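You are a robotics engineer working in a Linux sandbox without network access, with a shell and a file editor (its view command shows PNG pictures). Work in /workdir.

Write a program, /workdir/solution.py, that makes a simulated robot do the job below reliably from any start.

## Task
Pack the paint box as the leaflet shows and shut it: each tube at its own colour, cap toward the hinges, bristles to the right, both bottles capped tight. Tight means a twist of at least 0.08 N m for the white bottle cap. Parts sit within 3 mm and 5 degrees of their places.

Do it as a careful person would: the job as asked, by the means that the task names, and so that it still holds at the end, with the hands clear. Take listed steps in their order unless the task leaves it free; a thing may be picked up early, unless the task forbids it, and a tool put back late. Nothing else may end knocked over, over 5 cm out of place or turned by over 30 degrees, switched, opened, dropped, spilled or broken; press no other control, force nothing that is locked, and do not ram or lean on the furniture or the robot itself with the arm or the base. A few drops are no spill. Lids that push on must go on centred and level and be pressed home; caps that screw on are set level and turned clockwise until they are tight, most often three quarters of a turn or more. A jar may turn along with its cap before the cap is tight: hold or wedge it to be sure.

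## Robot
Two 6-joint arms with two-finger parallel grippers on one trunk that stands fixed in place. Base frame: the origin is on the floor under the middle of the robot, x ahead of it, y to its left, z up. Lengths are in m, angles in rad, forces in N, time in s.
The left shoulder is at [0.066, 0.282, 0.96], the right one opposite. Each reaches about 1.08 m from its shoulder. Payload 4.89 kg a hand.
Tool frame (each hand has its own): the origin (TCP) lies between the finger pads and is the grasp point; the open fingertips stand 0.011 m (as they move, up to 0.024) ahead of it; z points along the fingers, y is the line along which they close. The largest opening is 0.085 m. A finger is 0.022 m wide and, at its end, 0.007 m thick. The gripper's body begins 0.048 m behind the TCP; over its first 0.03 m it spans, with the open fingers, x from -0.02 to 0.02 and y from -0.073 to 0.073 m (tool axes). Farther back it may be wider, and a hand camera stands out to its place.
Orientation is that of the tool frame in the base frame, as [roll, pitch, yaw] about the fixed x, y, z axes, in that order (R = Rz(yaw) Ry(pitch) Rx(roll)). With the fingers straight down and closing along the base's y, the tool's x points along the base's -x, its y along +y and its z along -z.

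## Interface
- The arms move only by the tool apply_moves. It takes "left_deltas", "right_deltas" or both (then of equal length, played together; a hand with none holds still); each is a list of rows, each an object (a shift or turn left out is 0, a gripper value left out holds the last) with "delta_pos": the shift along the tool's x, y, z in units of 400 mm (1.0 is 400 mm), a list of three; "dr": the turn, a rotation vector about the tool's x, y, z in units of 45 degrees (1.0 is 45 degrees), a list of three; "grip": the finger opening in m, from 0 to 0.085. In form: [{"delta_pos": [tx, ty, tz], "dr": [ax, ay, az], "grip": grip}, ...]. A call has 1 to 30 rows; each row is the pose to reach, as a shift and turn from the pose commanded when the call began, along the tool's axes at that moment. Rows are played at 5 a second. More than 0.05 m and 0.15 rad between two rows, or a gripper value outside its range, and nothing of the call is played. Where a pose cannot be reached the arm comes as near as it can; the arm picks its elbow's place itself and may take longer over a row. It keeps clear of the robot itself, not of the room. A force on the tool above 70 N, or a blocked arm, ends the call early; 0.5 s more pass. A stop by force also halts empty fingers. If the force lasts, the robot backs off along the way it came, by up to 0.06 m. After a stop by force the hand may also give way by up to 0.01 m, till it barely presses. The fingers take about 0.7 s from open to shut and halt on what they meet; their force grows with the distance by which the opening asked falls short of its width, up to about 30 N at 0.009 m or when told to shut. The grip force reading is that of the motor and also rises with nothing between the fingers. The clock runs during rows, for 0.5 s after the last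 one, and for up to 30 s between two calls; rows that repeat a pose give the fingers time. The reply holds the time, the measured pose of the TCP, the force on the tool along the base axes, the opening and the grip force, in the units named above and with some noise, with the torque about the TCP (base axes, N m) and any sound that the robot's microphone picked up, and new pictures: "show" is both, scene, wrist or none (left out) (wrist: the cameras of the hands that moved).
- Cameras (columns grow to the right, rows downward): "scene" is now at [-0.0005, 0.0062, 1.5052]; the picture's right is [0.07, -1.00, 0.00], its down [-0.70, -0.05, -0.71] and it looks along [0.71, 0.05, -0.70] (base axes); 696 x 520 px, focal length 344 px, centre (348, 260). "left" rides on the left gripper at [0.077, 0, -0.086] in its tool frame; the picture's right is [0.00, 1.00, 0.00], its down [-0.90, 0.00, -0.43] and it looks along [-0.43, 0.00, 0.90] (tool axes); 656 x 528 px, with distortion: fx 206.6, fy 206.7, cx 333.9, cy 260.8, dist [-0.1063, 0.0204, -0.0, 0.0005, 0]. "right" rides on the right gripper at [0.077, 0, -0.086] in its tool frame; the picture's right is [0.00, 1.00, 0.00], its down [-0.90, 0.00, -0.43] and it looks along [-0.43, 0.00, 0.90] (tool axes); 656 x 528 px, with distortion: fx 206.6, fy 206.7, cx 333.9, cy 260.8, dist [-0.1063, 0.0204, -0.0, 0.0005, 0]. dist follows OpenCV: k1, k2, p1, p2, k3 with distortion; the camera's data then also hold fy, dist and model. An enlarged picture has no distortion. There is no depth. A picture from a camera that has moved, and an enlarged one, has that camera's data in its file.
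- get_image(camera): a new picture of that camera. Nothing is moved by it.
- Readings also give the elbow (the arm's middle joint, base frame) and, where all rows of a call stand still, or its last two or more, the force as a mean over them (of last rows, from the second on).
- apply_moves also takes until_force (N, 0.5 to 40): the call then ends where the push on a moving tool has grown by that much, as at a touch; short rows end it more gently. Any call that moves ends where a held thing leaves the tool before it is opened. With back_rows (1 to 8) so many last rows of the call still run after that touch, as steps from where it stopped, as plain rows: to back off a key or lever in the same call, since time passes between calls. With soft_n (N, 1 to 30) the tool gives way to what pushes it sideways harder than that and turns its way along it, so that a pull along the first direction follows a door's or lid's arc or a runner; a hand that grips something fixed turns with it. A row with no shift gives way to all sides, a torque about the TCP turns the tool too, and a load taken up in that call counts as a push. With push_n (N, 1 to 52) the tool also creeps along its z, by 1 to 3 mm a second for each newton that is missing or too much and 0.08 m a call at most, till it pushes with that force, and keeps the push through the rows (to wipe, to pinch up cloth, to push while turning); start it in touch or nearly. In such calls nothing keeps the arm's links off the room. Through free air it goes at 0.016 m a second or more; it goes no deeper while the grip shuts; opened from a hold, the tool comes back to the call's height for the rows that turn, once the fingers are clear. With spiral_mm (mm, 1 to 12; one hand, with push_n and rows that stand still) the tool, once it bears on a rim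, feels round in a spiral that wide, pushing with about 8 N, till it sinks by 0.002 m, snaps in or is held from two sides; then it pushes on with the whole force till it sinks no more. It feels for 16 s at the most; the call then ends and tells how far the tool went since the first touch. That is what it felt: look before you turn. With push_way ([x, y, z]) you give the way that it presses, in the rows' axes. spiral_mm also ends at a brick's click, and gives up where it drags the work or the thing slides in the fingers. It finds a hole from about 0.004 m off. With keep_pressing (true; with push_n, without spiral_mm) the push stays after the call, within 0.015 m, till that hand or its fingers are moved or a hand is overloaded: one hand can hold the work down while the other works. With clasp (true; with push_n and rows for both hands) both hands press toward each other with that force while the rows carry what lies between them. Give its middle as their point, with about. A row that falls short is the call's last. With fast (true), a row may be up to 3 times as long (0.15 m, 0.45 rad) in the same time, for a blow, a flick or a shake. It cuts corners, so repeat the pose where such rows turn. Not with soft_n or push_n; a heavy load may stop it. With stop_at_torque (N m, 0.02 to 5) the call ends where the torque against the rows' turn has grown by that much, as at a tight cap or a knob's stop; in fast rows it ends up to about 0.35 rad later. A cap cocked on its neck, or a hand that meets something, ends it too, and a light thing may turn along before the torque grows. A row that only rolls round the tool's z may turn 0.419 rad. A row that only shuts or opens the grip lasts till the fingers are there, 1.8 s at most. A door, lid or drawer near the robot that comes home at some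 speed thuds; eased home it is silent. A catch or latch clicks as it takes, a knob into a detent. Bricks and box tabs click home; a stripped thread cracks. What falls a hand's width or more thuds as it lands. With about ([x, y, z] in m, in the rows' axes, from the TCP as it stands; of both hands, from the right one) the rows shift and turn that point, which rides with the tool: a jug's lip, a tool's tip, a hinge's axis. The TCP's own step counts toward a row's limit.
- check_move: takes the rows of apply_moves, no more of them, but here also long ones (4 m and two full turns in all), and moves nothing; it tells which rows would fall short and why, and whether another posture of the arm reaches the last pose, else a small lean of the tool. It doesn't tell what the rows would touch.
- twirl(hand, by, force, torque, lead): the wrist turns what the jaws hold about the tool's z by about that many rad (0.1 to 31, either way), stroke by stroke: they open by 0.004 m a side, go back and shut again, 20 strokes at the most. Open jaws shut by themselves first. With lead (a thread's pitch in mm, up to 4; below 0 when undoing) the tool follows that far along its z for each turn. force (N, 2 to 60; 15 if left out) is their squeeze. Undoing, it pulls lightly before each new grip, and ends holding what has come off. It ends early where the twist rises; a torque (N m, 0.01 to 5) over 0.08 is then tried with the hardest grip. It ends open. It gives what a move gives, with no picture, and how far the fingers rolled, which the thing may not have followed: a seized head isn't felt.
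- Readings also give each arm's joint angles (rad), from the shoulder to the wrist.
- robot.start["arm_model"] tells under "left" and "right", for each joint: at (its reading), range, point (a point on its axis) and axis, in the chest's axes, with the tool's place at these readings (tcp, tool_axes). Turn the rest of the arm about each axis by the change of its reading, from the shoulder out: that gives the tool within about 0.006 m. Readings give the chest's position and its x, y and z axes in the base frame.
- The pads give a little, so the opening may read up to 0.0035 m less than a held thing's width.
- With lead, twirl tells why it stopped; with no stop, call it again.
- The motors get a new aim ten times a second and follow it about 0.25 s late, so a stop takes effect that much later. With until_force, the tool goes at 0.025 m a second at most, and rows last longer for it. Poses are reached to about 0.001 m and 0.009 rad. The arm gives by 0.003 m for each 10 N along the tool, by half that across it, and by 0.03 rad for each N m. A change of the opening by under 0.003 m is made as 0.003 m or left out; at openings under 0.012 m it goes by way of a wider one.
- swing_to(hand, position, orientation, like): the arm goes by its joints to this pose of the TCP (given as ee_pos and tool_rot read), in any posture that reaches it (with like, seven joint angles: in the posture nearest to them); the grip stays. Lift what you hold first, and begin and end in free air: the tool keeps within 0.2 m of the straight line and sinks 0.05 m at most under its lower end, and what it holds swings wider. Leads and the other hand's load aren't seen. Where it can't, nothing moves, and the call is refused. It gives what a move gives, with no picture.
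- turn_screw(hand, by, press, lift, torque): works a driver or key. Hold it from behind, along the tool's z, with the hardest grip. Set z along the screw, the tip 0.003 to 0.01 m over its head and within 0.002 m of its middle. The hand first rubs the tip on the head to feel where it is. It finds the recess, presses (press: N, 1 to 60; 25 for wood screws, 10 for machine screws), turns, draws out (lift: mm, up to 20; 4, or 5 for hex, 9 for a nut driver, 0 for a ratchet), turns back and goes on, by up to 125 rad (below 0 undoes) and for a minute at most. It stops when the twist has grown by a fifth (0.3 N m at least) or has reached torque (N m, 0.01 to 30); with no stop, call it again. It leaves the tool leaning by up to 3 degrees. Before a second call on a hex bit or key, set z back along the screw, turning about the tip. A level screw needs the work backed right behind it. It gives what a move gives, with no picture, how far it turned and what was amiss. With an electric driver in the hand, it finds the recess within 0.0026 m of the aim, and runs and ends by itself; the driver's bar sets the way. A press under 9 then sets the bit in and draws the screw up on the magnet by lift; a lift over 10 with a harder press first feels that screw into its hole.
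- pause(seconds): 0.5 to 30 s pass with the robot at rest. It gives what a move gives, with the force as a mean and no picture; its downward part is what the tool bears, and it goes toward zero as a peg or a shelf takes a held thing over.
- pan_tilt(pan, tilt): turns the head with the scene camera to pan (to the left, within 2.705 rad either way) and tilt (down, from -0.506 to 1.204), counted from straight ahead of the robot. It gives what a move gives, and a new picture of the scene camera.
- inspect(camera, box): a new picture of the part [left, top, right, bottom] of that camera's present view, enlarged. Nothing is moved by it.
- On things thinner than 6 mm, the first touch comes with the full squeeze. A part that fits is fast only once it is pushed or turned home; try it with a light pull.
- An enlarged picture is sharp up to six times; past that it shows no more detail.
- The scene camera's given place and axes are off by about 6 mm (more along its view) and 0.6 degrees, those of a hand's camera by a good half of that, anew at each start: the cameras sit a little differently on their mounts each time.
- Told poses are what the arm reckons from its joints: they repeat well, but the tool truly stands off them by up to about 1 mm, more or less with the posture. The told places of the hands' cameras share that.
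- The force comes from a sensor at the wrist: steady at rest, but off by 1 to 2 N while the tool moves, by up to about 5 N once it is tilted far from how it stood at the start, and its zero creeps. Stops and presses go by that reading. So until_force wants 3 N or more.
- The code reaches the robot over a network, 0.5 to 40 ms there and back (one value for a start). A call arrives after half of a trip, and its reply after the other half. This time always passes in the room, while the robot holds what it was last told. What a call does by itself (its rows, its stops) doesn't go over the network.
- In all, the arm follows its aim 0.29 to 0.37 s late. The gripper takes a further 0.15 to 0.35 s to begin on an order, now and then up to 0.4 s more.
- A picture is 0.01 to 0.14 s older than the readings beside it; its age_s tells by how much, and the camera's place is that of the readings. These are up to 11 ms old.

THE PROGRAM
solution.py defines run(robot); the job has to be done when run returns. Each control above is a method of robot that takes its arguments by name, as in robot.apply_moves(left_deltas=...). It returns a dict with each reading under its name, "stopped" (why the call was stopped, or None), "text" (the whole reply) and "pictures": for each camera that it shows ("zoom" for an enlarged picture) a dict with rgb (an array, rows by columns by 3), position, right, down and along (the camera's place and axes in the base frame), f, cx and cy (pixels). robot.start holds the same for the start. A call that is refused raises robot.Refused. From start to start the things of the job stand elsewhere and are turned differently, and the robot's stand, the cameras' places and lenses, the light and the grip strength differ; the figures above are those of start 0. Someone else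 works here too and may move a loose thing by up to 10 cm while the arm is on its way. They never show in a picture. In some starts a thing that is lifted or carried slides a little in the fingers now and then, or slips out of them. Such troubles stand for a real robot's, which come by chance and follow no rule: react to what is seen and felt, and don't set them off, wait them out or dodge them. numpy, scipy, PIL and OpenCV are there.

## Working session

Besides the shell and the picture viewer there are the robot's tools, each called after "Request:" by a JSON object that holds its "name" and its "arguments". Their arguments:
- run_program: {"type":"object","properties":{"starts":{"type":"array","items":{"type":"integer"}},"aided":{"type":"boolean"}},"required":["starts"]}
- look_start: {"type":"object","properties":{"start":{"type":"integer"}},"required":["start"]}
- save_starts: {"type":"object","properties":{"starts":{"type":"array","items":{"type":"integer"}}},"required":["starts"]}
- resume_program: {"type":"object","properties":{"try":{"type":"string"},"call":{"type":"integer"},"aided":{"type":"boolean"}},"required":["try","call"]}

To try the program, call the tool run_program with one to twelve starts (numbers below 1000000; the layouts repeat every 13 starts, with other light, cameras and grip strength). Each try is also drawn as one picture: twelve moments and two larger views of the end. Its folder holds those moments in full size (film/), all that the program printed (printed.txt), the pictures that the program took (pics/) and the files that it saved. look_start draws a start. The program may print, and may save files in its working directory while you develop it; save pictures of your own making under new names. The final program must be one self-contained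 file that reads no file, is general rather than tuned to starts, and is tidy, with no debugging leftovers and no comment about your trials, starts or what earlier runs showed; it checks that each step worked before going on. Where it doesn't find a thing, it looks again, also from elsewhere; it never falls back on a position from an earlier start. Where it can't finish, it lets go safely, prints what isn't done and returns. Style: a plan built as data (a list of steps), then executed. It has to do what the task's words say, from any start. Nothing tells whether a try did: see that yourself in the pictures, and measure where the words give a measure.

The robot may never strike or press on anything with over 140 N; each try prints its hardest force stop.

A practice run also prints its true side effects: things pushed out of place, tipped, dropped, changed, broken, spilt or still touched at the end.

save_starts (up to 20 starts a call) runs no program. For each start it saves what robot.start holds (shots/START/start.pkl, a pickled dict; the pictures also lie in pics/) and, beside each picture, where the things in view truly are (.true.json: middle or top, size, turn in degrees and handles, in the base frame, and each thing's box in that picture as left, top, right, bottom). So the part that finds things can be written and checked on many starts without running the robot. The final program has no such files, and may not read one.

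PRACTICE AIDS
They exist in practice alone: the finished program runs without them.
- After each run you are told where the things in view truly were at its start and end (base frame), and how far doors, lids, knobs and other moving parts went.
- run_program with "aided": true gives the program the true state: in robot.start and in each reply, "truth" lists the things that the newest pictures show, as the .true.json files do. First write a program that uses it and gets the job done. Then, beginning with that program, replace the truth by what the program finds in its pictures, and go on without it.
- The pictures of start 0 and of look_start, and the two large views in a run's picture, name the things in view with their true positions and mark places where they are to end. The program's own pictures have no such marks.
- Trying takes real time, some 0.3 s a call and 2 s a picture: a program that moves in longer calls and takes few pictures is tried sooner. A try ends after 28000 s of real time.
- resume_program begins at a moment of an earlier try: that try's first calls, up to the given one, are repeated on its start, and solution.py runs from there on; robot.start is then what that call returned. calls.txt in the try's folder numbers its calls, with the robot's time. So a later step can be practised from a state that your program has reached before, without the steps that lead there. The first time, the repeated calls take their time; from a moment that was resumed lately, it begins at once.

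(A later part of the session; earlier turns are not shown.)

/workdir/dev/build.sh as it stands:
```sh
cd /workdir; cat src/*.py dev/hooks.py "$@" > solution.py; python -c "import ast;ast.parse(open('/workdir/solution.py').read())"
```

```bash
cd /workdir && cat src/60_plan.py src/70_skills.py
```

```text
# ---------------------------------------------------------------------------------- choosing grips and ways

HOVER = 0.045
REGRASP = 6.0
PARKING = {'left': tool_pose((0.50, 0.30, 1.06), -35 * DEG, (-14 * DEG, -20 * DEG)),
           'right': tool_pose((0.48, -0.38, 1.06), 50 * DEG, (19 * DEG, -16 * DEG))}


class Station:
    """A pose at which a part is taken up, put down, or passed from hand to hand in the air."""

    def __init__(self, T, cost=0.0, final=False, airborne=False, most_lean=62 * DEG):
        self.pose, self.cost, self.final, self.airborne, self.most_lean = T, cost, final, airborne, most_lean


class Hold:
    """An arm that has a part by a grip at a station, with the opening at which its fingers come and go."""

    def __init__(self, arm, grip, station, tool, opening, cost):
        self.arm, self.grip, self.station, self.tool, self.opening, self.cost = arm, grip, station, tool, opening, cost
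        self.part_pose = tool @ inv(grip.pose)

    def backed(self, distance=HOVER):
        """The tool drawn back from the part, as nearly upward as its fingers allow."""
        y = self.tool[:3, 1]
        away = -self.tool[:3, 2] if self.station.airborne else unit(UP - y * y[2])
        return shift(*away * distance) @ self.tool


def links_line(arm, tool):
    joints = arm.linkage.solve(tool)[2]
    return np.vstack([np.linspace(a, b, count) for a, b, count in zip(joints, joints[1:], (14, 5, 4, 2))])


def links_room(arm, tool, things, other_tool):
    """The room round the forearm and wrist, to the bench, the box and the other arm."""
    line = links_line(arm, tool)
    apart = np.linalg.norm(line[:, None] - links_line(arm.other, other_tool), axis=2).min()
    return min([apart - 0.07] + [shape.clearance(apply(inv(T), line), 0.08) for shape, T in things[:3]]) - 0.05


def hand_room(tool, opening, things, limit=0.02):
    return room(hand_shape(round(opening / MM * 2) / 2), tool, things, limit)


class Route:
    """The search for the cheapest chain of holds that brings a part to one of its goals."""

    def __init__(self, scene, arms, part, goals=()):
        self.scene, self.arms, self.part, self.goals = scene, arms, part, list(goals)
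        self.things, self.grips = scene.things(part), list(part.kind.grips)
        self.holder = next((arm for arm in arms if arm.held is part), None)
        if self.holder:
            self.grips.append(Grip(inv(self.holder.in_hand), self.holder.held_width, 0.0))
        self.rough, self.hold = functools.lru_cache(None)(self.rough), functools.lru_cache(None)(self.hold)

    def rough(self, station):
        """All tool poses for a station, by twin and grip, and what they cost each arm by reach and lean alone."""
        tools = station.pose @ np.array(self.part.kind.twins)[:, None] @ np.array([grip.pose for grip in self.grips])
        lean = np.arccos(np.clip(-tools[..., 2, 2], -1, 1))
        cost = (lean / (40 * DEG)) ** 2 + 0.3 * (1 + tools[..., 0, 0]) + [grip.cost for grip in self.grips]
        spare = np.array([np.min([arm.spare(T) for T in (tools, shift(z=HOVER) @ tools)], axis=0)
                          for arm in self.arms])
        cost = cost + np.maximum(0, 1.2 - spare / 0.04) ** 2
        return tools, np.where((spare > 0.008) & (lean < station.most_lean), cost, np.inf)

    def hold(self, station, arm, grip, taking):
        """The best hold at a station that keeps clear of everything, or None."""
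        tools, costs = self.rough(station)
        width = self.grips[grip].width
        for twin in np.argsort(costs[arm, :, grip])[:np.isfinite(costs[arm, :, grip]).sum()]:
            tool = tools[twin, grip]
            if links_room(self.arms[arm], tool, self.things, PARKING[self.arms[arm].other.name]) < 0.004:
                continue
            for play, cost in ((12 * MM, 0.0), (7 * MM, 0.4), (4 * MM, 1.0)) if taking else ((6 * MM, 0.0), (2.5 * MM, 0.2)):
                opening = min(width + play, OPEN)
                left = hand_room(tool, opening, self.things, 3 * MM)
                cost += costs[arm, twin, grip] + max(0, 1 - left / (2.5 * MM))
                hold = Hold(self.arms[arm], self.grips[grip], station, tool, opening, cost)
                if left > 0.3 * MM and hand_room(hold.backed(), opening, self.things, 3 * MM) > 1 * MM:
                    return hold
        return None

    def free_spots(self, avoid=()):
        """Level places with room round them, for each way that the part can lie and face."""
        kind, bench = self.part.kind, self.scene.bench
        spots = [(x, y, 0 if abs(y) < 0.16 else TABLE_TOP - MAT_TOP) for x in np.arange(-0.36, 0.4, 0.06)
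                 for y in (-0.215, -0.125, -0.06, 0.02)]
        others = self.things[1:] + [(FIXTURES, bench)] + list(avoid)
        middle = (self.part.pose[:3, 3] + self.goals[0].pose[:3, 3]) / 2 if self.goals else self.part.pose[:3, 3]
        wish = np.r_[0.68, middle[1]]
        spots.sort(key=lambda spot: np.linalg.norm(apply(bench, spot)[:2] - wish) + 0.03 * (spot[2] < 0))
        for resting, fold in kind.lies:
            rolls, size = 2.0 * (kind.round and fold == 1), np.ptp(apply(resting, kind.shape.corners), axis=0)
            if size[:2].min() < 0.4 * size[2]:
                continue
            for yaw in np.arange(0, 360 / fold, 45) if fold else [0]:
                poses = (bench @ shift(*spot) @ turn('z', yaw * DEG) @ resting for spot in spots)
                free = (T for T in poses if self.level_under(T) and room(kind.shape, T, others, 0.024) > 0.022)
                yield from (Station(T, REGRASP + rolls + 0.1 * rank) for rank, T in enumerate(itertools.islice(free, 0, 5, 2)))

    def level_under(self, T):
        corners, scene = apply(T, self.part.shape.corners), self.scene
        if corners[:, 2].min() > MAT_TOP - 4 * MM:
            return scene.within(scene.bench, corners, (0.42, 0.152)).all()
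        return apply(inv(scene.bench), corners)[:, 1].max() < -0.17 and scene.within(scene.bench, corners, (0.58, 0.25)).all()

    def passing_places(self):
        between = self.scene.bench @ shift(0, -0.19, 0.21)
        for (resting, _), yaw, tilt in itertools.product(self.part.kind.lies, range(0, 360, 90), (-45, 45)):
            T = between @ turn('y', tilt * DEG) @ turn('z', yaw * DEG) @ pose(axes=resting[:3, :3])
            yield Station(T, 1.5 * REGRASP, airborne=True)

    def apart(self, giving, taking):
        """Whether two hands can have the part at once."""
        return (giving.arm is not taking.arm and links_room(giving.arm, giving.tool, [], taking.tool) > 0.01
                and all(hand_room(giving.tool, giving.opening, [(hand_shape(round(taking.opening / MM)), T)]) > 0.01
                        for T in (taking.tool, taking.backed())))

    def search(self, stations):
        """A* over holds. Clearances are worked out only for the links that come to the front of the queue."""
        to_goal = np.min([self.rough(goal)[1].min(1) + goal.cost for goal in self.goals], axis=0)
        rest = np.minimum(to_goal, REGRASP + 1)
        queue, order, done = [], itertools.count(), set()

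        def offer(spent, guess, chain, link):
            heapq.heappush(queue, (spent + guess, next(order), spent, chain, link))

        def take(spent, chain, station):
            costs = self.rough(station)[1].min(1)[:, :len(self.part.kind.grips)]
            for arm, grip in np.argwhere(np.isfinite(costs)).tolist():
                offer(spent, costs[arm, grip] + rest[arm, grip], chain, (station, arm, grip, True))

        def bring(spent, chain, arm, grip):
            for station in stations:
                cost = self.rough(station)[1][arm, :, grip].min() + station.cost
                if np.isfinite(cost):
                    offer(spent, cost + (not station.final), chain, (station, arm, grip, False))

        if self.holder:
            bring(0.0, [], self.arms.index(self.holder), len(self.grips) - 1)
        else:
            take(0.0, [], Station(self.part.pose))
        while queue and self.hold.cache_info().misses < 2500:
            _, _, spent, chain, link = heapq.heappop(queue)
            station, arm, grip, taking = link
            key = (arm, grip) if taking else (station, arm, grip) if station.airborne else station
            hold = None if key in done else self.hold(*link)
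            if hold is None:
                continue
            if not chain or chain[-1] is not hold:
                if taking and station.airborne and not self.apart(chain[-1], hold):
                    continue
                spent += hold.cost + station.cost * (not taking)
                offer(spent, rest[arm, grip] if taking else not station.final, chain + [hold], link)
            elif station.final:
                return chain
            else:
                done.add(key)
                bring(spent, chain, arm, grip) if taking else take(spent, chain, station)
        return None

    def to_free_spot(self):
        self.goals = [Station(spot.pose, spot.cost, final=True) for spot in self.free_spots()]
        return self.search(self.goals) if self.goals else None

    def holds(self):
        """The chain of holds, straight to a goal if that can be done, else by way of other stations."""
        return self.goals and (self.search(self.goals) or self.search([*self.goals, *self.free_spots(), *self.passing_places()]))


def clear_way(arm, goal, things, opening):
    """Poses that lead the hand and its load round everything to a goal."""
    def left(T):
        load = room(arm.held.shape, T @ arm.in_hand, things) if arm.held else 1.0
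        return min(load, hand_room(T, opening, things), links_room(arm, T, things, arm.other.aim) + 0.008)

    def stood_off(T, height, back):
        toward = unit(arm.linkage.base[:2] - T[:2, 3])
        return shift(*toward * back, max(0.0, height - T[2, 3])) @ T

    start = arm.aim
    wanted = min(0.012, left(start) - 1 * MM, left(goal) - 1 * MM)
    top = max(start[2, 3], goal[2, 3])
    ways = [[]] + [[stood_off(start, height, a), stood_off(goal, height, b)] for height in (top, 0.87, 0.93, 1.0, 1.07)
                   if height >= top for a, b in itertools.product((0.0, 0.08, 0.2), repeat=2)]
    ways.sort(key=lambda way: np.linalg.norm(np.diff([T[:3, 3] for T in (start, *way, goal)], axis=0), axis=1).sum())
    for way in ways:
        poses = arm.path(*way, goal, step=0.02, swing=0.15)
        if arm.spare(np.array(poses)).min() > min(0.004, arm.spare(start) - 1 * MM) and all(left(T) > wanted for T in poses):
            return [*way, goal]
    raise Trouble(f'no clear way for the {arm.name} arm')


# ---------------------------------------------------------------------------------- looking

# Rounds of places from which the left and the right hand look over the table: x, y, z and lean in degrees.
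LOOKOUTS = [(((0.82, 0.33, 1.06, 10), (0.78, 0.10, 1.06, 10)), ((0.78, -0.12, 1.06, 10), (0.82, -0.38, 1.06, 10))),
            (((0.62, 0.33, 1.03, 0), (0.58, 0.08, 1.03, 0)), ((0.58, -0.10, 1.03, 0), (0.62, -0.38, 1.03, 0))),
            (((0.93, 0.38, 1.06, 15), (0.90, 0.12, 1.08, 15)), ((0.90, -0.14, 1.08, 15), (0.93, -0.42, 1.06, 15)))]


class Watcher:
    """The robot at the bench: it moves its hands about and keeps track of where things are."""

    def __init__(self, robot):
        self.rig, self.scene = Rig(robot), Scene()

    def way(self, arm, goal, opening=None):
        if self.scene.bench is None:
            return [shift(z=max(0.0, goal[2, 3] - arm.aim[2, 3])) @ arm.aim, goal]
        return clear_way(arm, goal, self.scene.things(arm.held) + [arm.other.hand()], max(arm.width, opening or 0))

    def go(self, arm, goal, opening=None):
        arm.move(*self.way(arm, goal, opening), grip=opening)
        if arm.held:
            arm.held.pose = arm.pose @ arm.in_hand

    def park(self, arm):
        if max(gap(arm.aim, PARKING[arm.name])) > 0.02:
            self.go(arm, PARKING[arm.name], None if arm.held else arm.width)
        if not arm.held and arm.width < OPEN - 5 * MM:
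            arm.jaws(OPEN)

    def travel(self, arm, goal, opening=None):
        """Bring a hand to a pose by a clear way, after getting the other one out of the way if it is empty."""
        if not arm.other.held:
            self.park(arm.other)
        self.go(arm, goal, opening)

    def reachable(self, arm, poses, opening):
        """Those of the poses at which a hand has room, with the other one parked."""
        things = self.scene.things() if self.scene.bench is not None else []
        return [T for T in poses if arm.spare(T) > 0.006 and hand_room(T, opening, things) > 0.008
                and links_room(arm, T, things, PARKING[arm.other.name]) > 0.006]

    def overview(self, arm, lookouts):
        """Pictures of this arm's half of the table."""
        views = []
        places = [tool_pose((x, y, z), lean=(0, -lean * DEG)) for x, y, z, lean in lookouts[self.rig.arms.index(arm)]]
        for T in self.reachable(arm, places, OPEN):
            self.travel(arm, T, OPEN)
            x, y = T[:2, 3]
            views.append(arm.look(np.array([(x - 0.22, y - 0.25, MAT_TOP), (x - 0.22, y + 0.25, MAT_TOP), (x + 0.32, y, MAT_TOP)])))
        return views

    def survey(self):
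        """Find the bench, the box and the parts, and how each camera sits on its hand."""
        scene, sights = self.scene, []
        for arm in self.rig.arms:
            views = self.overview(arm, LOOKOUTS[0])
            pads = arm.look(apply(arm.pose, pad_shape(round(arm.width / MM, 1)).corners), 0.006)
            pads.screens = []
            sights.append((arm, views, pads))
        everything = [view for _, views, _ in sights for view in views]
        scene.find_box(everything)
        for arm, views, pads in sights:
            arm.mount = calibrate(views, pads, scene.box)
        scene.find_bench(everything)
        if not scene.refit_box(everything, 5 * MM):
            raise Trouble('the box is not clearly seen')
        scene.refit_lid(everything)
        if abs(heading(inv(scene.bench) @ scene.box)) > 90 * DEG:
            everything += [view for arm in self.rig.arms[::-1] for view in self.overview(arm, LOOKOUTS[1])]
        scene.find_parts(everything)

    def look_round(self, lookouts=LOOKOUTS[0]):
        """Look over the whole table again for the box and for the parts that are missing."""
        for arm in self.rig.arms:
            if arm.held:
                self.park(arm)
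        views = [view for arm in self.rig.arms if not arm.held for view in self.overview(arm, lookouts)]
        if not self.scene.refit_box(views):
            self.scene.find_box(views)
        self.scene.find_parts(views)

    def look_about(self, place):
        """Pictures of a piece of the table from up to three sides."""
        arm = max(self.rig.arms, key=lambda arm: arm.spare(tool_pose((*place[:2], 0.9))))
        foot, views = np.r_[np.clip(place[0], 0.6, 1.05), place[1], MAT_TOP], []
        for yaw in (-55, 0, 55):
            poses = [pose(foot) @ turn('z', yaw * DEG) @ tool_pose((-back, 0, height), lean=(0, -back * 2))
                     for height in (0.15, 0.2, 0.29) for back in (0, 0.05, 0.12)]
            for T in self.reachable(arm, poses, OPEN)[:1]:
                self.travel(arm, T, OPEN)
                views.append(arm.look(foot + ring(2, 0, 0.15, sides=8)))
        return views

    def look_for(self, part):
        """Seek a part close round where it was last, and then all over the table, each time from elsewhere."""
        if part.last_seen is not None and part.searches % 3 == 0:
            views = self.look_about(part.last_seen[:3, 3])
            if views:
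                self.scene.refit_box(views)
                self.scene.find_near(views, part, part.last_seen[:3, 3])
        if part.pose is None:
            self.look_round(LOOKOUTS[part.searches % 3])
        part.searches += 1

    def sight(self, arm, part, hover, opening):
        """Look at a part from beside a hover pose and from that pose; it is lost unless it is about where it was."""
        views = []
        aside = [shift(z=up) @ hover @ shift(y=side) for up, far in ((0.02, 0.06), (0.05, 0.06), (0.06, 0.02), (0, 0.03))
                 for side in sorted((far, -far), key=lambda side: gap(arm.aim, hover @ shift(y=side))[0])]
        for T in self.reachable(arm, aside, opening)[:1] + [hover]:
            self.travel(arm, T, opening)
            views.append(arm.look(part.corners(), 0.012))
        if self.scene.in_box(part.pose):
            self.scene.refit_box(views)
        mark, T = self.scene.settled(views, part, part.pose)
        if mark < SEEN:
            self.scene.mirages.append((part.kind, part.pose))
            part.lose()
            raise Trouble(f'the {part.name} is not where it was')
        part.pose, part.searches = T, 0

    def side_view(self, arm, target):
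        """The other hand's picture of a load over its target, with that camera's place set right by the box."""
        scene = self.scene
        view = arm.other.look(np.vstack([arm.held.corners(), apply(scene.box, BOX.shape.corners)]))
        seen = fit([view.among(scene.case()[1:] + scene.loose())], BOX.shape, scene.box, FLAT, 5 * MM)
        view.camera = shift(*(target - seen @ inv(scene.box) @ target)[:3, 3]) @ view.camera
        return view

    def check_load(self, arm, views):
        """Find from pictures how a part now sits in the fingers."""
        part, pads = arm.held, arm.pose @ shift(z=tip_ahead(arm.width) - 4 * MM)
        views = self.scene.clear_views(views, part)

        def best_of(spans, doubt):
            T = likeliest(views, part.shape, part.pose, pads, spans)
            T = likeliest(views, part.shape, T, pads, np.divide(spans, 6))
            T = fit(views, part.shape, T, doubt, 1.5 * MM, pads[:3, :3])
            return support(views, part.shape, T), T

        kept, slid = best_of([2 * MM, 0, 0, 0, 0, 0], GRIPPED), best_of([9 * MM, 0, 9 * MM, 0, 18 * DEG, 0], SLID)
        if max(kept[0], slid[0]) < 1.25 * SEEN:
            slid = max(slid, best_of([20 * MM, 0, 14 * MM, 0, 60 * DEG, 0], SLID), key=lambda pair: pair[0])
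        mark, T = kept if kept[0] > 0.88 * slid[0] else slid
        if mark < SEEN:
            raise Trouble(f'the {part.name} is not seen in the fingers')
        part.pose, arm.in_hand = T, inv(arm.pose) @ T
```

```bash
cd /workdir && cat src/72_handling.py src/75_closing.py src/80_plan.py
```

```text
# ---------------------------------------------------------------------------------- taking and putting

WIGGLE = [(x * size * MM, y * size * MM) for size in (1.4, 2.8) for x, y in ((0, 1), (0, -1), (1, 0), (-1, 0))]


class Seat:
    """A part's place in the box (in mm), how deep it is let in there, and the offsets at which it may be let go."""

    def __init__(self, place, depth, resting=LEVEL, releases=((0, 0, 0.3),), askew=4 * DEG):
        self.pose, self.depth, self.askew = shift(*np.array(place) * MM) @ resting, depth * MM, askew
        self.releases = np.array(releases) * MM

    def stations(self, box):
        return [Station(box @ shift(*offset) @ self.pose, np.abs(offset) @ (1000, 1000, 400), final=True)
                for offset in self.releases]

    def takes(self, box, kind, T):
        """Whether a thing at this pose sits in the seat."""
        seated = box @ self.pose
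        if kind.round:
            askew = np.arccos(np.clip(seated[:3, 2] @ T[:3, 2], -1, 1))
        else:
            askew = min(gap(seated @ twin, T)[1] for twin in kind.twins)
        return gap(seated, T)[0] < 2.4 * MM and askew < self.askew


class Handler(Watcher):
    """The robot at the bench, as it moves parts."""

    def grasp(self, part, hold):
        """Feel down round a part and close the fingers on it."""
        arm = hold.arm
        arm.steer(hold.backed(0.028), 0.7 * MM)
        if arm.feel(hold.tool, 5) > 2 * MM:
            arm.move(hold.backed())
            raise Trouble(f'the fingers met something on their way to the {part.name}')
        arm.jaws(hold.grip.width - part.kind.squeeze)
        if not -3 * MM < arm.width - hold.grip.width < 2.5 * MM:
            self.release(hold)
            raise Trouble(f'the fingers did not close on the {part.name}')
        arm.held, arm.held_width, arm.in_hand = part, arm.width, hold.grip.centred(inv(arm.pose) @ part.pose)

    def release(self, hold):
        arm = hold.arm
        arm.jaws(hold.opening)
        arm.held, hold.tool = None, arm.aim
        arm.move(hold.backed())

    def take(self, part, hold):
        """Close a hand on a part, unless a close look shows that it needs another grip; tells whether it did."""
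        thought = part.pose
        self.sight(hold.arm, part, hold.backed(), hold.opening)
        seen = min((part.pose @ twin for twin in part.kind.twins), key=lambda T: gap(T, thought)[1])
        off, askew = gap(thought, seen)
        part.pose, hold.tool = seen, seen @ inv(thought) @ hold.tool
        if off > 8 * MM or askew > 8 * DEG or hand_room(hold.tool, hold.opening, self.scene.things(part)) < -0.3 * MM:
            return False
        self.grasp(part, hold)
        return True

    def hand_over(self, part, giving, taking):
        self.travel(giving.arm, giving.tool)
        if self.take(part, taking):
            self.release(giving)
            self.park(giving.arm)
        giving.arm.in_hand = inv(giving.arm.pose) @ part.pose

    def set_down(self, part, hold):
        arm = hold.arm
        self.travel(arm, shift(z=HOVER) @ hold.tool)
        arm.feel(shift(z=-2 * MM) @ hold.tool, step=0.002)
        part.pose = self.scene.squared(part.kind, hold.part_pose)
        self.release(hold)

    def line_up(self, part, hold, height):
        """Look at the load and the box, and bring the load over its place; tells whether it sat as was thought."""
        arm, scene = hold.arm, self.scene
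        seated, part.pose = inv(scene.box) @ hold.part_pose, arm.pose @ arm.in_hand
        view = arm.look(np.vstack([part.corners(), part.corners(hold.part_pose)]), 0.012)
        if not scene.refit_box([view]):
            self.look_round()
            return False
        hold.part_pose, part.pose = scene.box @ seated, arm.pose @ arm.in_hand
        self.check_load(arm, [view, self.side_view(arm, hold.part_pose)])
        tool = hold.part_pose @ inv(arm.in_hand)
        off, askew = gap(tool, hold.tool)
        if off > 3 * MM or askew > 3 * DEG:
            return False
        hold.tool = tool
        arm.steer(shift(z=height) @ tool, 0.25 * MM if arm.aim[2, 3] < tool[2, 3] + height + 3 * MM else 1)
        return True

    def work_in(self, hold):
        """Press a load lightly on the rim that has stopped it, and shift it about; tells whether it sank in."""
        arm = hold.arm
        for offset in WIGGLE:
            aside = self.scene.box[:3, :2] @ offset
            arm.press(shift(*aside) @ hold.tool, 5)
            if arm.pose[2, 3] - hold.tool[2, 3] < 1.5 * MM:
                arm.move(shift(*aside * 0.4) @ hold.tool)
                return True
        return False

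    def insert(self, part, hold, seat):
        """Let a part into its place, let go of it and see how it sits."""
        arm, scene, entry = hold.arm, self.scene, seat.depth + 3 * MM
        self.travel(arm, shift(z=HOVER) @ hold.tool)
        if not (self.line_up(part, hold, entry) and self.line_up(part, hold, entry)):
            return
        if arm.feel(hold.tool, step=0.0015) > 2 * MM and not self.work_in(hold):
            arm.move(shift(z=HOVER) @ hold.tool)
            raise Trouble(f'the {part.name} did not go in')
        self.release(hold)
        part.pose = scene.box @ seat.pose
        view = arm.look(part.corners(), 0.015)
        scene.refit_box([view])
        views = scene.clear_views([view], part)
        part.pose = scene.nearby(views, part, part.pose, RESTING)
        if scene.grade(views, part, part.pose) < SEEN or not seat.takes(scene.box, part.kind, part.pose):
            self.sight(arm, part, hold.backed(), hold.opening)

    def advance(self, part, goals, seat=None):
        """Make the next move that brings a part nearer to one of its goals."""
        holds = Route(self.scene, self.rig.arms, part, goals).holds()
        if not holds:
            self.give_up(part)
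            raise Trouble(f'there is no way to move the {part.name}')
        hold = holds[0]
        if hold.arm.held is not part:
            if self.take(part, hold):
                hold.arm.move(shift(z=HOVER) @ hold.arm.aim)
        elif hold.station.airborne:
            self.hand_over(part, *holds[:2])
        elif hold.station.final and seat:
            self.insert(part, hold, seat)
        else:
            self.set_down(part, hold)

    def give_up(self, part):
        """Put a part down wherever there is room, if a hand has it, and forget where it is."""
        for arm in self.rig.arms:
            if arm.held is part:
                route = Route(self.scene, [arm], part)
                holds = route.to_free_spot()
                if holds:
                    self.set_down(part, holds[0])
        if not self.holder(part):
            part.lose()

    def holder(self, part):
        return next((arm for arm in self.rig.arms if arm.held is part), None)

    def recover(self, trouble):
        """After a mishap, find out what the hands still hold, and lift those that are close to things."""
        print(trouble)
        self.rig.call('pause', seconds=1)
        for arm in self.rig.arms:
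            if arm.held and arm.width < arm.held_width - 2.2 * MM:
                part, arm.held = arm.held, None
                if not self.holder(part):
                    part.pose = arm.pose @ arm.in_hand
                    part.lose()
            if self.scene.bench is not None and hand_room(arm.pose, arm.width, self.scene.things(arm.held)) < 0.008:
                arm.play(arm.path(shift(z=HOVER) @ arm.aim))

    def persist(self, done, attempt, tries, failure):
        """Make attempts until something is done, recovering from each mishap."""
        for _ in range(tries):
            if done():
                return
            try:
                attempt()
            except Trouble as trouble:
                self.recover(trouble)
        if not done():
            raise Trouble(failure)

    def is_seated(self, part, seat):
        return part.pose is not None and not self.holder(part) and seat.takes(self.scene.box, part.kind, part.pose)

    def pack(self, part, seat):
        def attempt():
            if part.pose is None:
                self.look_for(part)
            else:
                self.advance(part, seat.stations(self.scene.box), seat)

        self.persist(lambda: self.is_seated(part, seat), attempt, 24, f'the {part.name} is not in its place')


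# ---------------------------------------------------------------------------------- the box, the caps and the lid

BOX_GRIP = tool_pose((0.130, SOCKET_ROW * MM, 0.009 + tip_ahead(0.06)), 90 * DEG)
CAP_GRIP = tool_pose((0, 0, tip_ahead(0.025) - 4.5 * MM), 90 * DEG)
CAP_LOOSE, CAP_TIGHT, CAP_TORQUE = 57, 52, 0.14


class Packer(Handler):
    """The robot at the bench, with all that the job asks of it."""

    def find_everything(self):
        self.persist(lambda: any(part.pose is not None for part in self.scene.parts), self.survey, 3, 'the things are not in sight')

    def box_turns(self):
        """The ways to slide the box round, as an arm, its grip and the box's poses."""
        scene = self.scene
        angle = heading(inv(scene.box) @ scene.bench)
        for x, y, sweep in itertools.product((0, 0.015, -0.015, 0.03), (-0.02, -0.035), (angle, angle - np.sign(angle) * 2 * np.pi)):
            pivot = pose(apply(scene.bench, (x, y, 0)), levelled(scene.box, MAT_TOP)[:3, :3])
            boxes = np.array([pivot @ turn('z', part) for part in np.linspace(0, sweep, 2 + int(abs(sweep) / (6 * DEG)))])
            for arm, grip in itertools.product(self.rig.arms, (BOX_GRIP, BOX_GRIP @ turn('z', np.pi))):
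                spare, rolls, _ = arm.linkage.solve(boxes @ grip)
                if abs(sweep) < 215 * DEG and spare.min() > 0.01 and np.abs(np.diff(rolls)).max() < 1 and all(
                        links_room(arm, box @ grip, [(BENCH, scene.bench)] + scene.case(box), PARKING[arm.other.name]) > 0
                        and hand_room(box @ grip, 0.066, scene.case(box)[1:]) > 5 * MM for box in boxes[::3]):
                    yield arm, grip, boxes

    def turn_box(self):
        """Move one thing out of the box's way, or slide the box round if nothing is in it."""
        scene = self.scene

        def in_the_way(boxes):
            swept = [thing for box in boxes for thing in scene.case(box)]
            return [part for part in scene.parts if part.pose is not None and room(part.shape, part.pose, swept) < 5 * MM]

        ways = [(in_the_way(boxes), arm, grip, boxes) for arm, grip, boxes in self.box_turns()]
        if not ways:
            raise Trouble('there is no way to turn the box')
        blockers, arm, grip, boxes = min(ways, key=lambda way: len(way[0]))
        for part in [arm.held for arm in self.rig.arms if arm.held] or blockers[:1]:
            spots = Route(scene, self.rig.arms, part).free_spots([thing for box in boxes[::2] for thing in scene.case(box)])
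            return self.advance(part, [Station(spot.pose, spot.cost, final=True) for spot in spots])
        self.travel(arm, shift(z=HOVER) @ scene.box @ grip, 0.068)
        if not scene.refit_box([arm.look(apply(scene.box, [(0.06, -0.1, 0.04), (0.16, 0.05, 0.04), (0.16, -0.1, 0)]))]):
            return self.look_round()
        arm.steer(shift(z=0.035) @ scene.box @ grip, 0.7 * MM)
        if arm.feel(scene.box @ grip) > 2 * MM:
            raise Trouble('the fingers met something on their way to the box')
        arm.jaws(0.0)
        stopped = arm.play([T for box, then in zip([scene.box, *boxes], boxes) for T in arm.between(box @ grip, then @ grip, 0.008, 0.06)])
        scene.move_box(levelled(arm.pose @ inv(grip), MAT_TOP))
        arm.jaws(0.068)
        arm.move(shift(z=HOVER) @ arm.aim)
        views = self.look_about(scene.box[:3, 3])
        if stopped or not scene.refit_box(views, 8 * MM):
            self.look_round()

    def face_box(self):
        def facing():
            return abs(heading(inv(self.scene.bench) @ self.scene.box)) < 25 * DEG

        self.persist(facing, self.turn_box, 24, 'the box does not face the robot')

    def tighten(self, cap, seat):
        """Turn a cap that sits on its bottle until the twist is there; tells whether it went down and is tight."""
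        scene = self.scene
        arm = max(self.rig.arms, key=lambda arm: arm.spare(scene.box @ seat.pose @ CAP_GRIP))
        self.travel(arm, shift(z=HOVER) @ scene.box @ seat.pose @ CAP_GRIP, 0.035)
        scene.refit_box([arm.look(cap.corners(), 0.03)])
        tool = levelled(scene.box @ seat.pose, cap.pose[2, 3]) @ CAP_GRIP
        arm.steer(shift(z=0.014) @ tool)
        if arm.feel(tool, step=0.003) > 2 * MM:
            raise Trouble('the fingers met something on their way to the cap')
        reply = arm.twirl(by=14, torque=CAP_TORQUE, lead=2.5)
        cap.pose = levelled(cap.pose, min(cap.pose[2, 3], arm.pose[2, 3] - CAP_GRIP[2, 3]))
        arm.jaws(0.035)
        arm.move(shift(z=HOVER) @ arm.aim)
        self.sight(arm, cap, shift(z=HOVER) @ tool, 0.035)
        return 'rose to the torque' in reply['text']

    def screw_on(self, cap, x):
        loose, tight = Seat((x, SOCKET_ROW, CAP_LOOSE), 6, askew=10 * DEG), Seat((x, SOCKET_ROW, CAP_TIGHT), 0)
        halfway, twists = Seat((x, SOCKET_ROW, (CAP_LOOSE + CAP_TIGHT) / 2), 0, askew=10 * DEG), [False]

        def attempt():
            if not any(self.is_seated(cap, seat) for seat in (halfway, tight)):
                self.pack(cap, loose)
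            twists.append(self.tighten(cap, loose))

        self.persist(lambda: twists[-1] and self.is_seated(cap, tight), attempt, 4, 'the cap is not tight')

    def at_tab(self, angle):
        """The tool's pose when its fingertips pinch the sides of the lid's tab, with the lid so far open."""
        box = self.scene.box
        pivot = apply(box @ hinged(angle), (0, -0.2165, 0.01425))
        lean = np.interp(angle, (0, 95 * DEG), (50 * DEG, 25 * DEG))
        return tool_pose(pivot, heading(box) + np.pi / 2, box[:2, 0] * lean) @ shift(z=4 * MM - tip_ahead(0.04))

    def look_at_lid(self, arm):
        self.travel(arm, self.at_tab(self.scene.lid) @ shift(z=-0.06), 0.06)
        lid = self.scene.box @ hinged(self.scene.lid)
        self.scene.refit_lid([arm.look(apply(lid, [(-0.08, -0.22, 0.03), (0.08, -0.22, -0.03), (0, -0.1, 0)]))])

    def lower_lid(self):
        """Lead the lid down by its tab."""
        scene = self.scene
        arc = np.array([self.at_tab(angle) for angle in np.linspace(scene.lid, 0, 10)])
        arm = max(self.rig.arms, key=lambda arm: arm.spare(arc).min())
        self.look_at_lid(arm)
        arm.steer(self.at_tab(scene.lid) @ shift(z=-0.02), 0.7 * MM)
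        arm.feel(self.at_tab(scene.lid), 5)
        arm.jaws(0.034)
        if arm.width > 0.037:
            steps = np.r_[np.arange(scene.lid, 6 * DEG, -2.5 * DEG), np.arange(min(scene.lid, 6 * DEG), 0, -0.5 * DEG)]
            arm.play([self.at_tab(angle) for angle in steps[steps > 2 * DEG]])
            arm.play([self.at_tab(angle) for angle in steps[steps <= 2 * DEG]] + [self.at_tab(0)], until_force=6)
            scene.lid = min(steps, key=lambda angle: gap(self.at_tab(angle), arm.pose)[0], default=0.0)
        arm.jaws(0.06)
        arm.move(arm.aim @ shift(z=-0.06))
        self.look_at_lid(arm)

    def shut_lid(self):
        self.persist(lambda: self.scene.lid < 1.2 * DEG, self.lower_lid, 3, 'the lid is not shut')

    def stand_back(self):
        """Put down what the hands hold and take them clear of the bench."""
        for arm in self.rig.arms:
            self.persist(lambda: not arm.held, lambda: self.give_up(arm.held), 3, f'the {arm.name} hand is not empty')
        for arm in self.rig.arms:
            self.persist(lambda: gap(arm.aim, PARKING[arm.name])[0] < 0.02, lambda: self.park(arm), 3, f'the {arm.name} hand is not clear')


# ---------------------------------------------------------------------------------- the job

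def plan(scene):
    """The leaflet's steps, each as its words, the skill that does it and that skill's arguments."""
    tube_releases = [(x, 0, z) for x in (0, -1, 1) for z in (2.6, 3.5, 5)]
    return [
        ('find the box and the parts', Packer.find_everything),
        ('turn the box to face the robot', Packer.face_box),
        *[(f'lay the {tube.name} in its slot', Packer.pack, tube, Seat((x, 46.3, 12.3), 6, RESTING_TUBE, tube_releases))
          for tube, x in zip(scene.tubes.values(), SLOTS)],
        ('lay the keeper bar over the tubes', Packer.pack, scene.bar, Seat((0, BAR_NOTCH, 29.3), 15.7)),
        ('slide the divider in', Packer.pack, scene.divider, Seat((DIVIDER_GROOVE, SOCKET_ROW, 21), 32)),
        ('stand the dipper in its socket', Packer.pack, scene.dipper, Seat((SOCKETS[0], SOCKET_ROW, 21), 12)),
        *[('stand a bottle in its socket', Packer.pack, bottle, Seat((x, SOCKET_ROW, 31), 12))
          for bottle, x in zip(scene.bottles, SOCKETS[1:])],
        *[('screw a cap on tight', Packer.screw_on, cap, x) for cap, x in zip(scene.caps, SOCKETS[1:])],
        *[('lay a brush in the racks', Packer.pack, brush, Seat((-74, y, 30.3), 8, releases=((0, 0, 0.5), (0, 0, 3))))
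          for brush, y in zip(scene.brushes, NOTCHES)],
        ('shut the lid', Packer.shut_lid),
    ]


def run(robot):
    packer = Packer(robot)
    steps = plan(packer.scene)
    try:
        while steps:
            _, skill, *arguments = steps[0]
            skill(packer, *arguments)
            steps.pop(0)
    except Trouble as trouble:
        print(f'Stopped, as {trouble}. Not done:', '; '.join(words for words, *_ in steps))
    try:
        packer.stand_back()
    except Trouble as trouble:
        print(f'Could not stand back, as {trouble}.')
```

```bash
cd /workdir && sh dev/build.sh && cat dev/lib.py dev/sv.py dev/ed.py
```

```text
import pickle,glob,sys,time,os,json
open('/workdir/tmp/all%d.py'%os.getpid(),'w').write(''.join(open(_f).read() for _f in sorted(glob.glob('/workdir/src/*.py')))); os.replace('/workdir/tmp/all%d.py'%os.getpid(),'/workdir/tmp/all.py'); exec(compile(open('/workdir/tmp/all.py').read(),'/workdir/tmp/all.py','exec'))
np.set_printoptions(precision=2,suppress=True,linewidth=200)
def loadv(f,mount=MOUNT):
    d=pickle.load(open(f,'rb')); tool=camera_pose(d)@inv(MOUNT)
    v=View(d,tool@mount,[(finger_screen(round(d.get('width',.085)/MM)),tool)]); v.tool=tool; v.truth=d.get('truth'); v.name=f; v.width=d.get('width',.085); return v
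def draw(v,items,sc=1,col=(0,255,0)):
    im=cv2.resize(v.rgb[...,::-1],None,fx=sc,fy=sc,interpolation=cv2.INTER_CUBIC).copy()
    for shape,T in items:
        for p in outline(v,shape,T)[1]: cv2.circle(im,tuple(np.round((p+0.5)*sc-0.5).astype(int)),0 if sc<2 else 1,col,-1)
    return im[::-1,::-1]
def mont(ims,cols,sc,out='tmp/a.png'):
    ims=[cv2.resize(i,(int(656*sc),int(528*sc)),interpolation=cv2.INTER_AREA) for i in ims]
    while len(ims)%cols: ims.append(ims[0]*0)
    cv2.imwrite(out,np.vstack([np.hstack(ims[i:i+cols]) for i in range(0,len(ims),cols)]))
def truth(s):
    t=[]
    for f in ('scene','left','right'):
        for a in json.load(open(f'/workdir/shots/{s%13}/pics/000_{f}.true.json'))['things']:
            if not any(a['centre']==b['centre'] for b in t): t.append(a)
    return t
def bench_of(t):
    d={a['name'].split()[1]:a for a in t}
    p,q=np.array(d['violet']['centre'][:2]),np.array(d['divider']['centre'][:2])
    R=turn('z',np.arctan2(*(q-p)[::-1])-np.arctan2(159,610)); return pose([*p,0.752])@R@shift(.215,.079)
def show(T): return np.r_[T[:3,3]*1000,Rotation.from_matrix(T[:3,:3]).as_euler('xyz',degrees=True)].round(2)
def last_run(s=None):
    return sorted(glob.glob('/workdir/runs/*_start%s'%('*' if s is None else s)))[-1]
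def loadd(run,n):
    d=pickle.load(open(f'{run}/v{n:03d}.pkl','rb')); d['rgb']=cv2.imdecode(d['jpg'],1)
    v=View(d,d['tool']@d['mount'],[(finger_screen(round(d['width']/MM)),d['tool'])]); v.tool=d['tool']; v.opening=round(d['width']/MM,1); v.d=d
    S=Scene(); q=d['scene']; S.bench,S.box,S.lid,S.grey=q['bench'],q['box'],q['lid'],q['grey']
    for p,T in zip(S.parts,q['poses']): p.pose=T
    if d['held'] is not None: S.parts[d['held']].pose=d['tool']@d['in_hand']
    return v,S
def dots(v,shape,T,sc=2,pad=25,gain=1.0):
    i,w=support(v,shape,T); im=cv2.resize(np.uint8(255*(v.rgb[...,::-1]/255)**gain),None,fx=sc,fy=sc,interpolation=cv2.INTER_CUBIC); P=(v.project(apply(T,shape.points[i]))+.5)*sc-.5
    for q,k in zip(P,w): cv2.circle(im,tuple(np.round(q).astype(int)),1,(0,255*k,255*(1-k)),-1)
    a=np.maximum(P.min(0)-pad,0).astype(int); b=(P.max(0)+pad).astype(int); return im[a[1]:b[1],a[0]:b[0]][::-1,::-1]
def row(ims,out='tmp/a.png'):
    H=max(i.shape[0] for i in ims); cv2.imwrite(out,np.hstack([cv2.copyMakeBorder(i,0,H-i.shape[0],0,4,0) for i in ims]))
def dv(T): s=six_of(T); return np.r_[s[:3]*1000,s[3:]/DEG].round(1)
def camera_pose(picture):
    return pose(picture['position'], Rotation.from_matrix(np.stack([picture['right'], picture['down'], picture['along']], axis=1)).as_matrix())
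def dots(v,shape,T,sc=2,pad=25,gain=1.0):
    i,px,_,_,w=match(v,shape,T,.6*MM); P=v.project(apply(T,shape.points[i])); w=w/(1+(np.linalg.norm(P-px,axis=1)/max(.9,.45*MM*v.f/gap(v.camera,T)[0]))**4)
    im=cv2.resize(np.uint8(255*(v.rgb[...,::-1]/255)**gain),None,fx=sc,fy=sc,interpolation=cv2.INTER_CUBIC); P=(P+.5)*sc-.5
    for q,k in zip(P,w): cv2.circle(im,tuple(np.round(q).astype(int)),1,(0,255*k,255*(1-k)),-1)
    a=np.maximum(P.min(0)-pad,0).astype(int); b=(P.max(0)+pad).astype(int); return im[a[1]:b[1],a[0]:b[0]][::-1,::-1]
# sv.py cols scale [plain] run:n ...
exec(open('dev/lib.py').read())
a=sys.argv[3:]; plain=a[0]=='plain'; ims=[]
for q in a[plain:]:
    if ':' in q: r,q=q.split(':'); run=sorted(glob.glob('runs/%s*_start%s'%tuple(r.split('/')) if '/' in r else 'runs/*_start'+r))[-1]
    v,S=loadd(run,int(q)); im=v.rgb[::-1,::-1,::-1].copy() if plain or S.box is None else draw(v,S.case()+S.loose()).copy()
    cv2.putText(im,'%s v%s'%(run[5:],q),(3,20),0,0.7,(0,255,255),2); ims.append(im)
mont(ims,int(sys.argv[1]),float(sys.argv[2]))
import os; os.chdir('/workdir')
def sub(f,a,b):
    import glob; f=glob.glob('src/%s*'%f)[0] if '/' not in f else f
    s=open(f).read(); assert s.count(a)==1,(f,a[:80],s.count(a)); open(f,'w').write(s.replace(a,b))
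def between(f,a,z,b):
    "replace from the start of a up to (not including) z"
    import glob; f=glob.glob('src/%s*'%f)[0] if '/' not in f else f
    s=open(f).read(); assert s.count(a)==1,(f,a[:80],s.count(a)); i=s.index(a); j=s.index(z,i+1) if z else len(s); open(f,'w').write(s[:i]+b+s[j:])
```

Request:
{"name": "run_program", "arguments": {"starts": [4,0,6,5], "aided": true}}

```text
start 4: the program ran to its end; ended at 815 s after 516 calls; force stops 0; side effects: none; picture: runs/017_start4/film.png
truly, at the start (base frame, m): walnut paint box middle [0.829, 0.116, 0.771], turned -92.0 degrees; small white paint tube middle [0.9, 0.451, 0.758], turned -87.0 degrees; small yellow paint tube middle [0.758, 0.395, 0.758], turned -87.0 degrees; small ochre paint tube middle [0.896, 0.329, 0.758], turned -92.0 degrees; small orange paint tube middle [0.762, 0.517, 0.758], turned -97.0 degrees; small crimson paint tube middle [0.898, 0.39, 0.758], turned -97.0 degrees; small violet paint tube middle [0.756, 0.334, 0.758], turned -97.0 degrees; small blue paint tube middle [0.76, 0.456, 0.758], turned -92.0 degrees; small umber paint tube middle [0.902, 0.512, 0.758], turned -92.0 degrees; tube keeper bar middle [0.67, 0.103, 0.759], turned 81.0 degrees; box divider middle [0.896, -0.281, 0.767], turned -92.0 degrees; box dipper middle [0.61, -0.232, 0.755], turned 35.0 degrees; square medium bottle middle [0.927, -0.102, 0.777], turned -92.0 degrees; square medium bottle middle [0.924, -0.18, 0.777], turned 17.0 degrees; short black brush middle [0.689, -0.184, 0.768], turned -92.0 degrees; short black brush middle [0.729, -0.186, 0.768], turned -92.0 degrees
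truly, at the end (base frame, m): walnut paint box middle [0.828, 0.116, 0.771], turned -92.0 degrees; small yellow paint tube middle [0.876, 0.204, 0.764], turned -91.0 degrees; small orange paint tube middle [0.875, 0.133, 0.764], turned -92.0 degrees; small violet paint tube middle [0.871, 0.061, 0.764], turned -91.0 degrees; tube keeper bar middle [0.841, 0.117, 0.781], turned 88.0 degrees; box divider middle [0.774, 0.108, 0.773], turned -92.0 degrees; box dipper middle [0.773, 0.078, 0.773], turned 94.0 degrees; short black brush middle [0.802, 0.19, 0.782], turned -92.0 degrees; short black brush middle [0.75, 0.192, 0.782], turned -92.0 degrees; short black brush middle [0.777, 0.192, 0.783], turned -92.0 degrees; white bottle cap middle [0.77, -0.011, 0.804], turned 171.0 degrees; paint box lid middle [0.827, 0.116, 0.814], turned to -0.0 degrees (shut 0.0, open 95.0)
truly, parts that move: paint box lid turns from 0 (shut) to 95 (open) degrees: -0 at the start, -0 to -0 on the way, -0 at the end
there is no way to move the keeper bar
the bottle is not where it was

start 0: the program ran to its end; ended at 671 s after 402 calls; force stops 0; side effects: none; picture: runs/017_start0/film.png
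truly, at the start (base frame, m): walnut paint box middle [0.829, 0.086, 0.771], turned -93.0 degrees; small white paint tube middle [0.909, 0.419, 0.758], turned -88.0 degrees; small yellow paint tube middle [0.766, 0.366, 0.758], turned -88.0 degrees; small ochre paint tube middle [0.902, 0.297, 0.758], turned -93.0 degrees; small orange paint tube middle [0.773, 0.488, 0.758], turned -98.0 degrees; small crimson paint tube middle [0.905, 0.358, 0.758], turned -98.0 degrees; small violet paint tube middle [0.762, 0.305, 0.758], turned -98.0 degrees; small blue paint tube middle [0.769, 0.427, 0.758], turned -93.0 degrees; small umber paint tube middle [0.913, 0.48, 0.758], turned -93.0 degrees; tube keeper bar middle [0.654, 0.077, 0.757], turned -82.0 degrees; box divider middle [0.886, -0.313, 0.767], turned -93.0 degrees; box dipper middle [0.815, -0.402, 0.755], turned 122.0 degrees; square medium bottle middle [0.921, -0.135, 0.777], turned -93.0 degrees; square medium bottle middle [0.958, -0.206, 0.777], turned -133.0 degrees; short black brush middle [0.681, -0.211, 0.768], turned -93.0 degrees; short black brush middle [0.721, -0.213, 0.768], turned -93.0 degrees
truly, at the end (base frame, m): walnut paint box middle [0.829, 0.086, 0.771], turned -93.0 degrees; small white paint tube middle [0.882, 0.209, 0.764], turned -93.0 degrees; small yellow paint tube middle [0.881, 0.174, 0.764], turned -94.0 degrees; small ochre paint tube middle [0.878, 0.138, 0.764], turned -93.0 degrees; small orange paint tube middle [0.877, 0.102, 0.764], turned -93.0 degrees; small crimson paint tube middle [0.874, 0.066, 0.764], turned -93.0 degrees; small violet paint tube middle [0.872, 0.03, 0.764], turned -93.0 degrees; small blue paint tube middle [0.87, -0.006, 0.764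], turned -93.0 degrees; small umber paint tube middle [0.867, -0.042, 0.764], turned -93.0 degrees; tube keeper bar middle [0.842, 0.086, 0.781], turned 87.0 degrees; box divider middle [0.775, 0.079, 0.773], turned -93.0 degrees; box dipper middle [0.815, -0.402, 0.755], turned 122.0 degrees; square medium bottle middle [0.921, -0.135, 0.777], turned -93.0 degrees; square medium bottle middle [0.958, -0.206, 0.777], turned -133.0 degrees; short black brush middle [0.681, -0.211, 0.769], turned -93.0 degrees; short black brush middle [0.721, -0.213, 0.769], turned -93.0 degrees
the dipper is not where it was
the dipper is not where it was
the dipper is not where it was
the dipper is not where it was
the dipper is not where it was
there is no way to move the dipper
there is no way to move the dipper
the dipper is not where it was
there is no way to move the dipper
the dipper is not where it was
there is no way to move the dipper
Stopped, as the dipper is not in its place. Not done: stand the dipper in its socket; stand a bottle in its socket; stand a bottle in its socket; screw a cap on tight; screw a cap on tight; lay a brush in the racks; lay a brush in the racks; lay a brush in the racks; shut the lid

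start 6: the program ran to its end; ended at 822 s after 480 calls; force stops 0; side effects: none; picture: runs/017_start6/film.png
truly, at the start (base frame, m): walnut paint box middle [0.825, -0.04, 0.771], turned -90.0 degrees; small white paint tube middle [0.886, 0.297, 0.758], turned -85.0 degrees; small yellow paint tube middle [0.746, 0.236, 0.758], turned -85.0 degrees; small ochre paint tube middle [0.886, 0.175, 0.758], turned -90.0 degrees; small orange paint tube middle [0.746, 0.358, 0.758], turned -95.0 degrees; small crimson paint tube middle [0.886, 0.236, 0.758], turned -95.0 degrees; small violet paint tube middle [0.746, 0.175, 0.758], turned -95.0 degrees; small blue paint tube middle [0.746, 0.297, 0.758], turned -90.0 degrees; small umber paint tube middle [0.886, 0.358, 0.758], turned -90.0 degrees; tube keeper bar middle [0.677, -0.04, 0.759], turned -90.0 degrees; box divider middle [0.905, -0.435, 0.767], turned -90.0 degrees; box dipper middle [0.639, -0.342, 0.755], turned 178.0 degrees; square medium bottle middle [0.945, -0.246, 0.777], turned -38.0 degrees; square medium bottle middle [0.957, -0.394, 0.777], turned 46.0 degrees; short black brush middle [0.695, -0.345, 0.768], turned -90.0 degrees; short black brush middle [0.735, -0.345, 0.768], turned -90.0 degrees
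truly, at the end (base frame, m): walnut paint box middle [0.825, -0.041, 0.771], turned -90.0 degrees; small white paint tube middle [0.871, 0.085, 0.764], turned -90.0 degrees; small yellow paint tube middle [0.87, 0.049, 0.764], turned -89.0 degrees; small ochre paint tube middle [0.871, 0.013, 0.764], turned -90.0 degrees; small orange paint tube middle [0.871, -0.023, 0.764], turned -90.0 degrees; small crimson paint tube middle [0.871, -0.059, 0.764], turned -90.0 degrees; small violet paint tube middle [0.871, -0.095, 0.764], turned -90.0 degrees; small blue paint tube middle [0.87, -0.131, 0.764], turned -90.0 degrees; small umber paint tube middle [0.871, -0.166, 0.764], turned -90.0 degrees; tube keeper bar middle [0.838, -0.04, 0.781], turned -90.0 degrees; box divider middle [0.772, -0.051, 0.773], turned 90.0 degrees; box dipper middle [0.628, -0.248, 0.755], turned -177.0 degrees; square medium bottle middle [0.945, -0.246, 0.777], turned -38.0 degrees; square medium bottle middle [0.957, -0.394, 0.777], turned 46.0 degrees; short black brush middle [0.695, -0.345, 0.768], turned -90.0 degrees; short black brush middle [0.735, -0.345, 0.768], turned -90.0 degrees
the dipper is not where it was
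there is no way to move the dipper
the dipper is not where it was
the dipper is not where it was
the dipper is not where it was
the dipper is not where it was
the dipper is not where it was
there is no way to move the dipper
there is no way to move the dipper
there is no way to move the dipper
there is no way to move the dipper
there is no way to move the dipper
Stopped, as the dipper is not in its place. Not done: stand the dipper in its socket; stand a bottle in its socket; stand a bottle in its socket; screw a cap on tight; screw a cap on tight; lay a brush in the racks; lay a brush in the racks; lay a brush in the racks; shut the lid

start 5: the program ran to its end; ended at 713 s after 475 calls; force stops 0; side effects: none; picture: runs/017_start5/film.png
truly, at the start (base frame, m): walnut paint box middle [0.825, 0.01, 0.771], turned -90.0 degrees; small white paint tube middle [0.885, 0.347, 0.758], turned -85.0 degrees; small yellow paint tube middle [0.745, 0.286, 0.758], turned -85.0 degrees; small ochre paint tube middle [0.885, 0.225, 0.758], turned -90.0 degrees; small orange paint tube middle [0.745, 0.408, 0.758], turned -95.0 degrees; small crimson paint tube middle [0.885, 0.286, 0.758], turned -95.0 degrees; small violet paint tube middle [0.745, 0.225, 0.758], turned -95.0 degrees; small blue paint tube middle [0.745, 0.347, 0.758], turned -90.0 degrees; small umber paint tube middle [0.885, 0.408, 0.758], turned -90.0 degrees; tube keeper bar middle [0.677, 0.01, 0.759], turned -90.0 degrees; box divider middle [0.905, -0.385, 0.767], turned -90.0 degrees; box dipper middle [0.894, -0.315, 0.767], turned -177.0 degrees; square medium bottle middle [0.93, -0.205, 0.777], turned -90.0 degrees; square medium bottle middle [1.012, -0.347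, 0.765], turned -135.0 degrees; short black brush middle [0.695, -0.295, 0.768], turned -90.0 degrees; short black brush middle [0.735, -0.295, 0.768], turned -90.0 degrees
truly, at the end (base frame, m): walnut paint box middle [0.825, 0.01, 0.771], turned -90.0 degrees; small white paint tube middle [0.87, 0.137, 0.764], turned -90.0 degrees; small yellow paint tube middle [0.871, 0.101, 0.764], turned -91.0 degrees; small ochre paint tube middle [0.871, 0.065, 0.764], turned -90.0 degrees; small orange paint tube middle [0.871, 0.028, 0.764], turned -90.0 degrees; small crimson paint tube middle [0.871, -0.009, 0.764], turned -90.0 degrees; small violet paint tube middle [0.871, -0.044, 0.764], turned -89.0 degrees; small blue paint tube middle [0.871, -0.079, 0.764], turned -91.0 degrees; small umber paint tube middle [0.871, -0.116, 0.764], turned -89.0 degrees; tube keeper bar middle [0.838, 0.01, 0.781], turned 90.0 degrees; box divider middle [0.772, 0.0, 0.773], turned -90.0 degrees; box dipper middle [0.771, -0.029, 0.773], turned 122.0 degrees; square medium bottle middle [0.771, -0.073, 0.783], turned -88.0 degrees; square medium bottle middle [0.771, -0.119, 0.783], turned 92.0 degrees; short black brush middle [0.798, 0.085, 0.782], turned -90.0 degrees; short black brush middle [0.744, 0.084, 0.782], turned -90.0 degrees
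no clear way for the left arm
no clear way for the left arm
no clear way for the left arm
Stopped, as the lid is not shut. Not done: shut the lid
```

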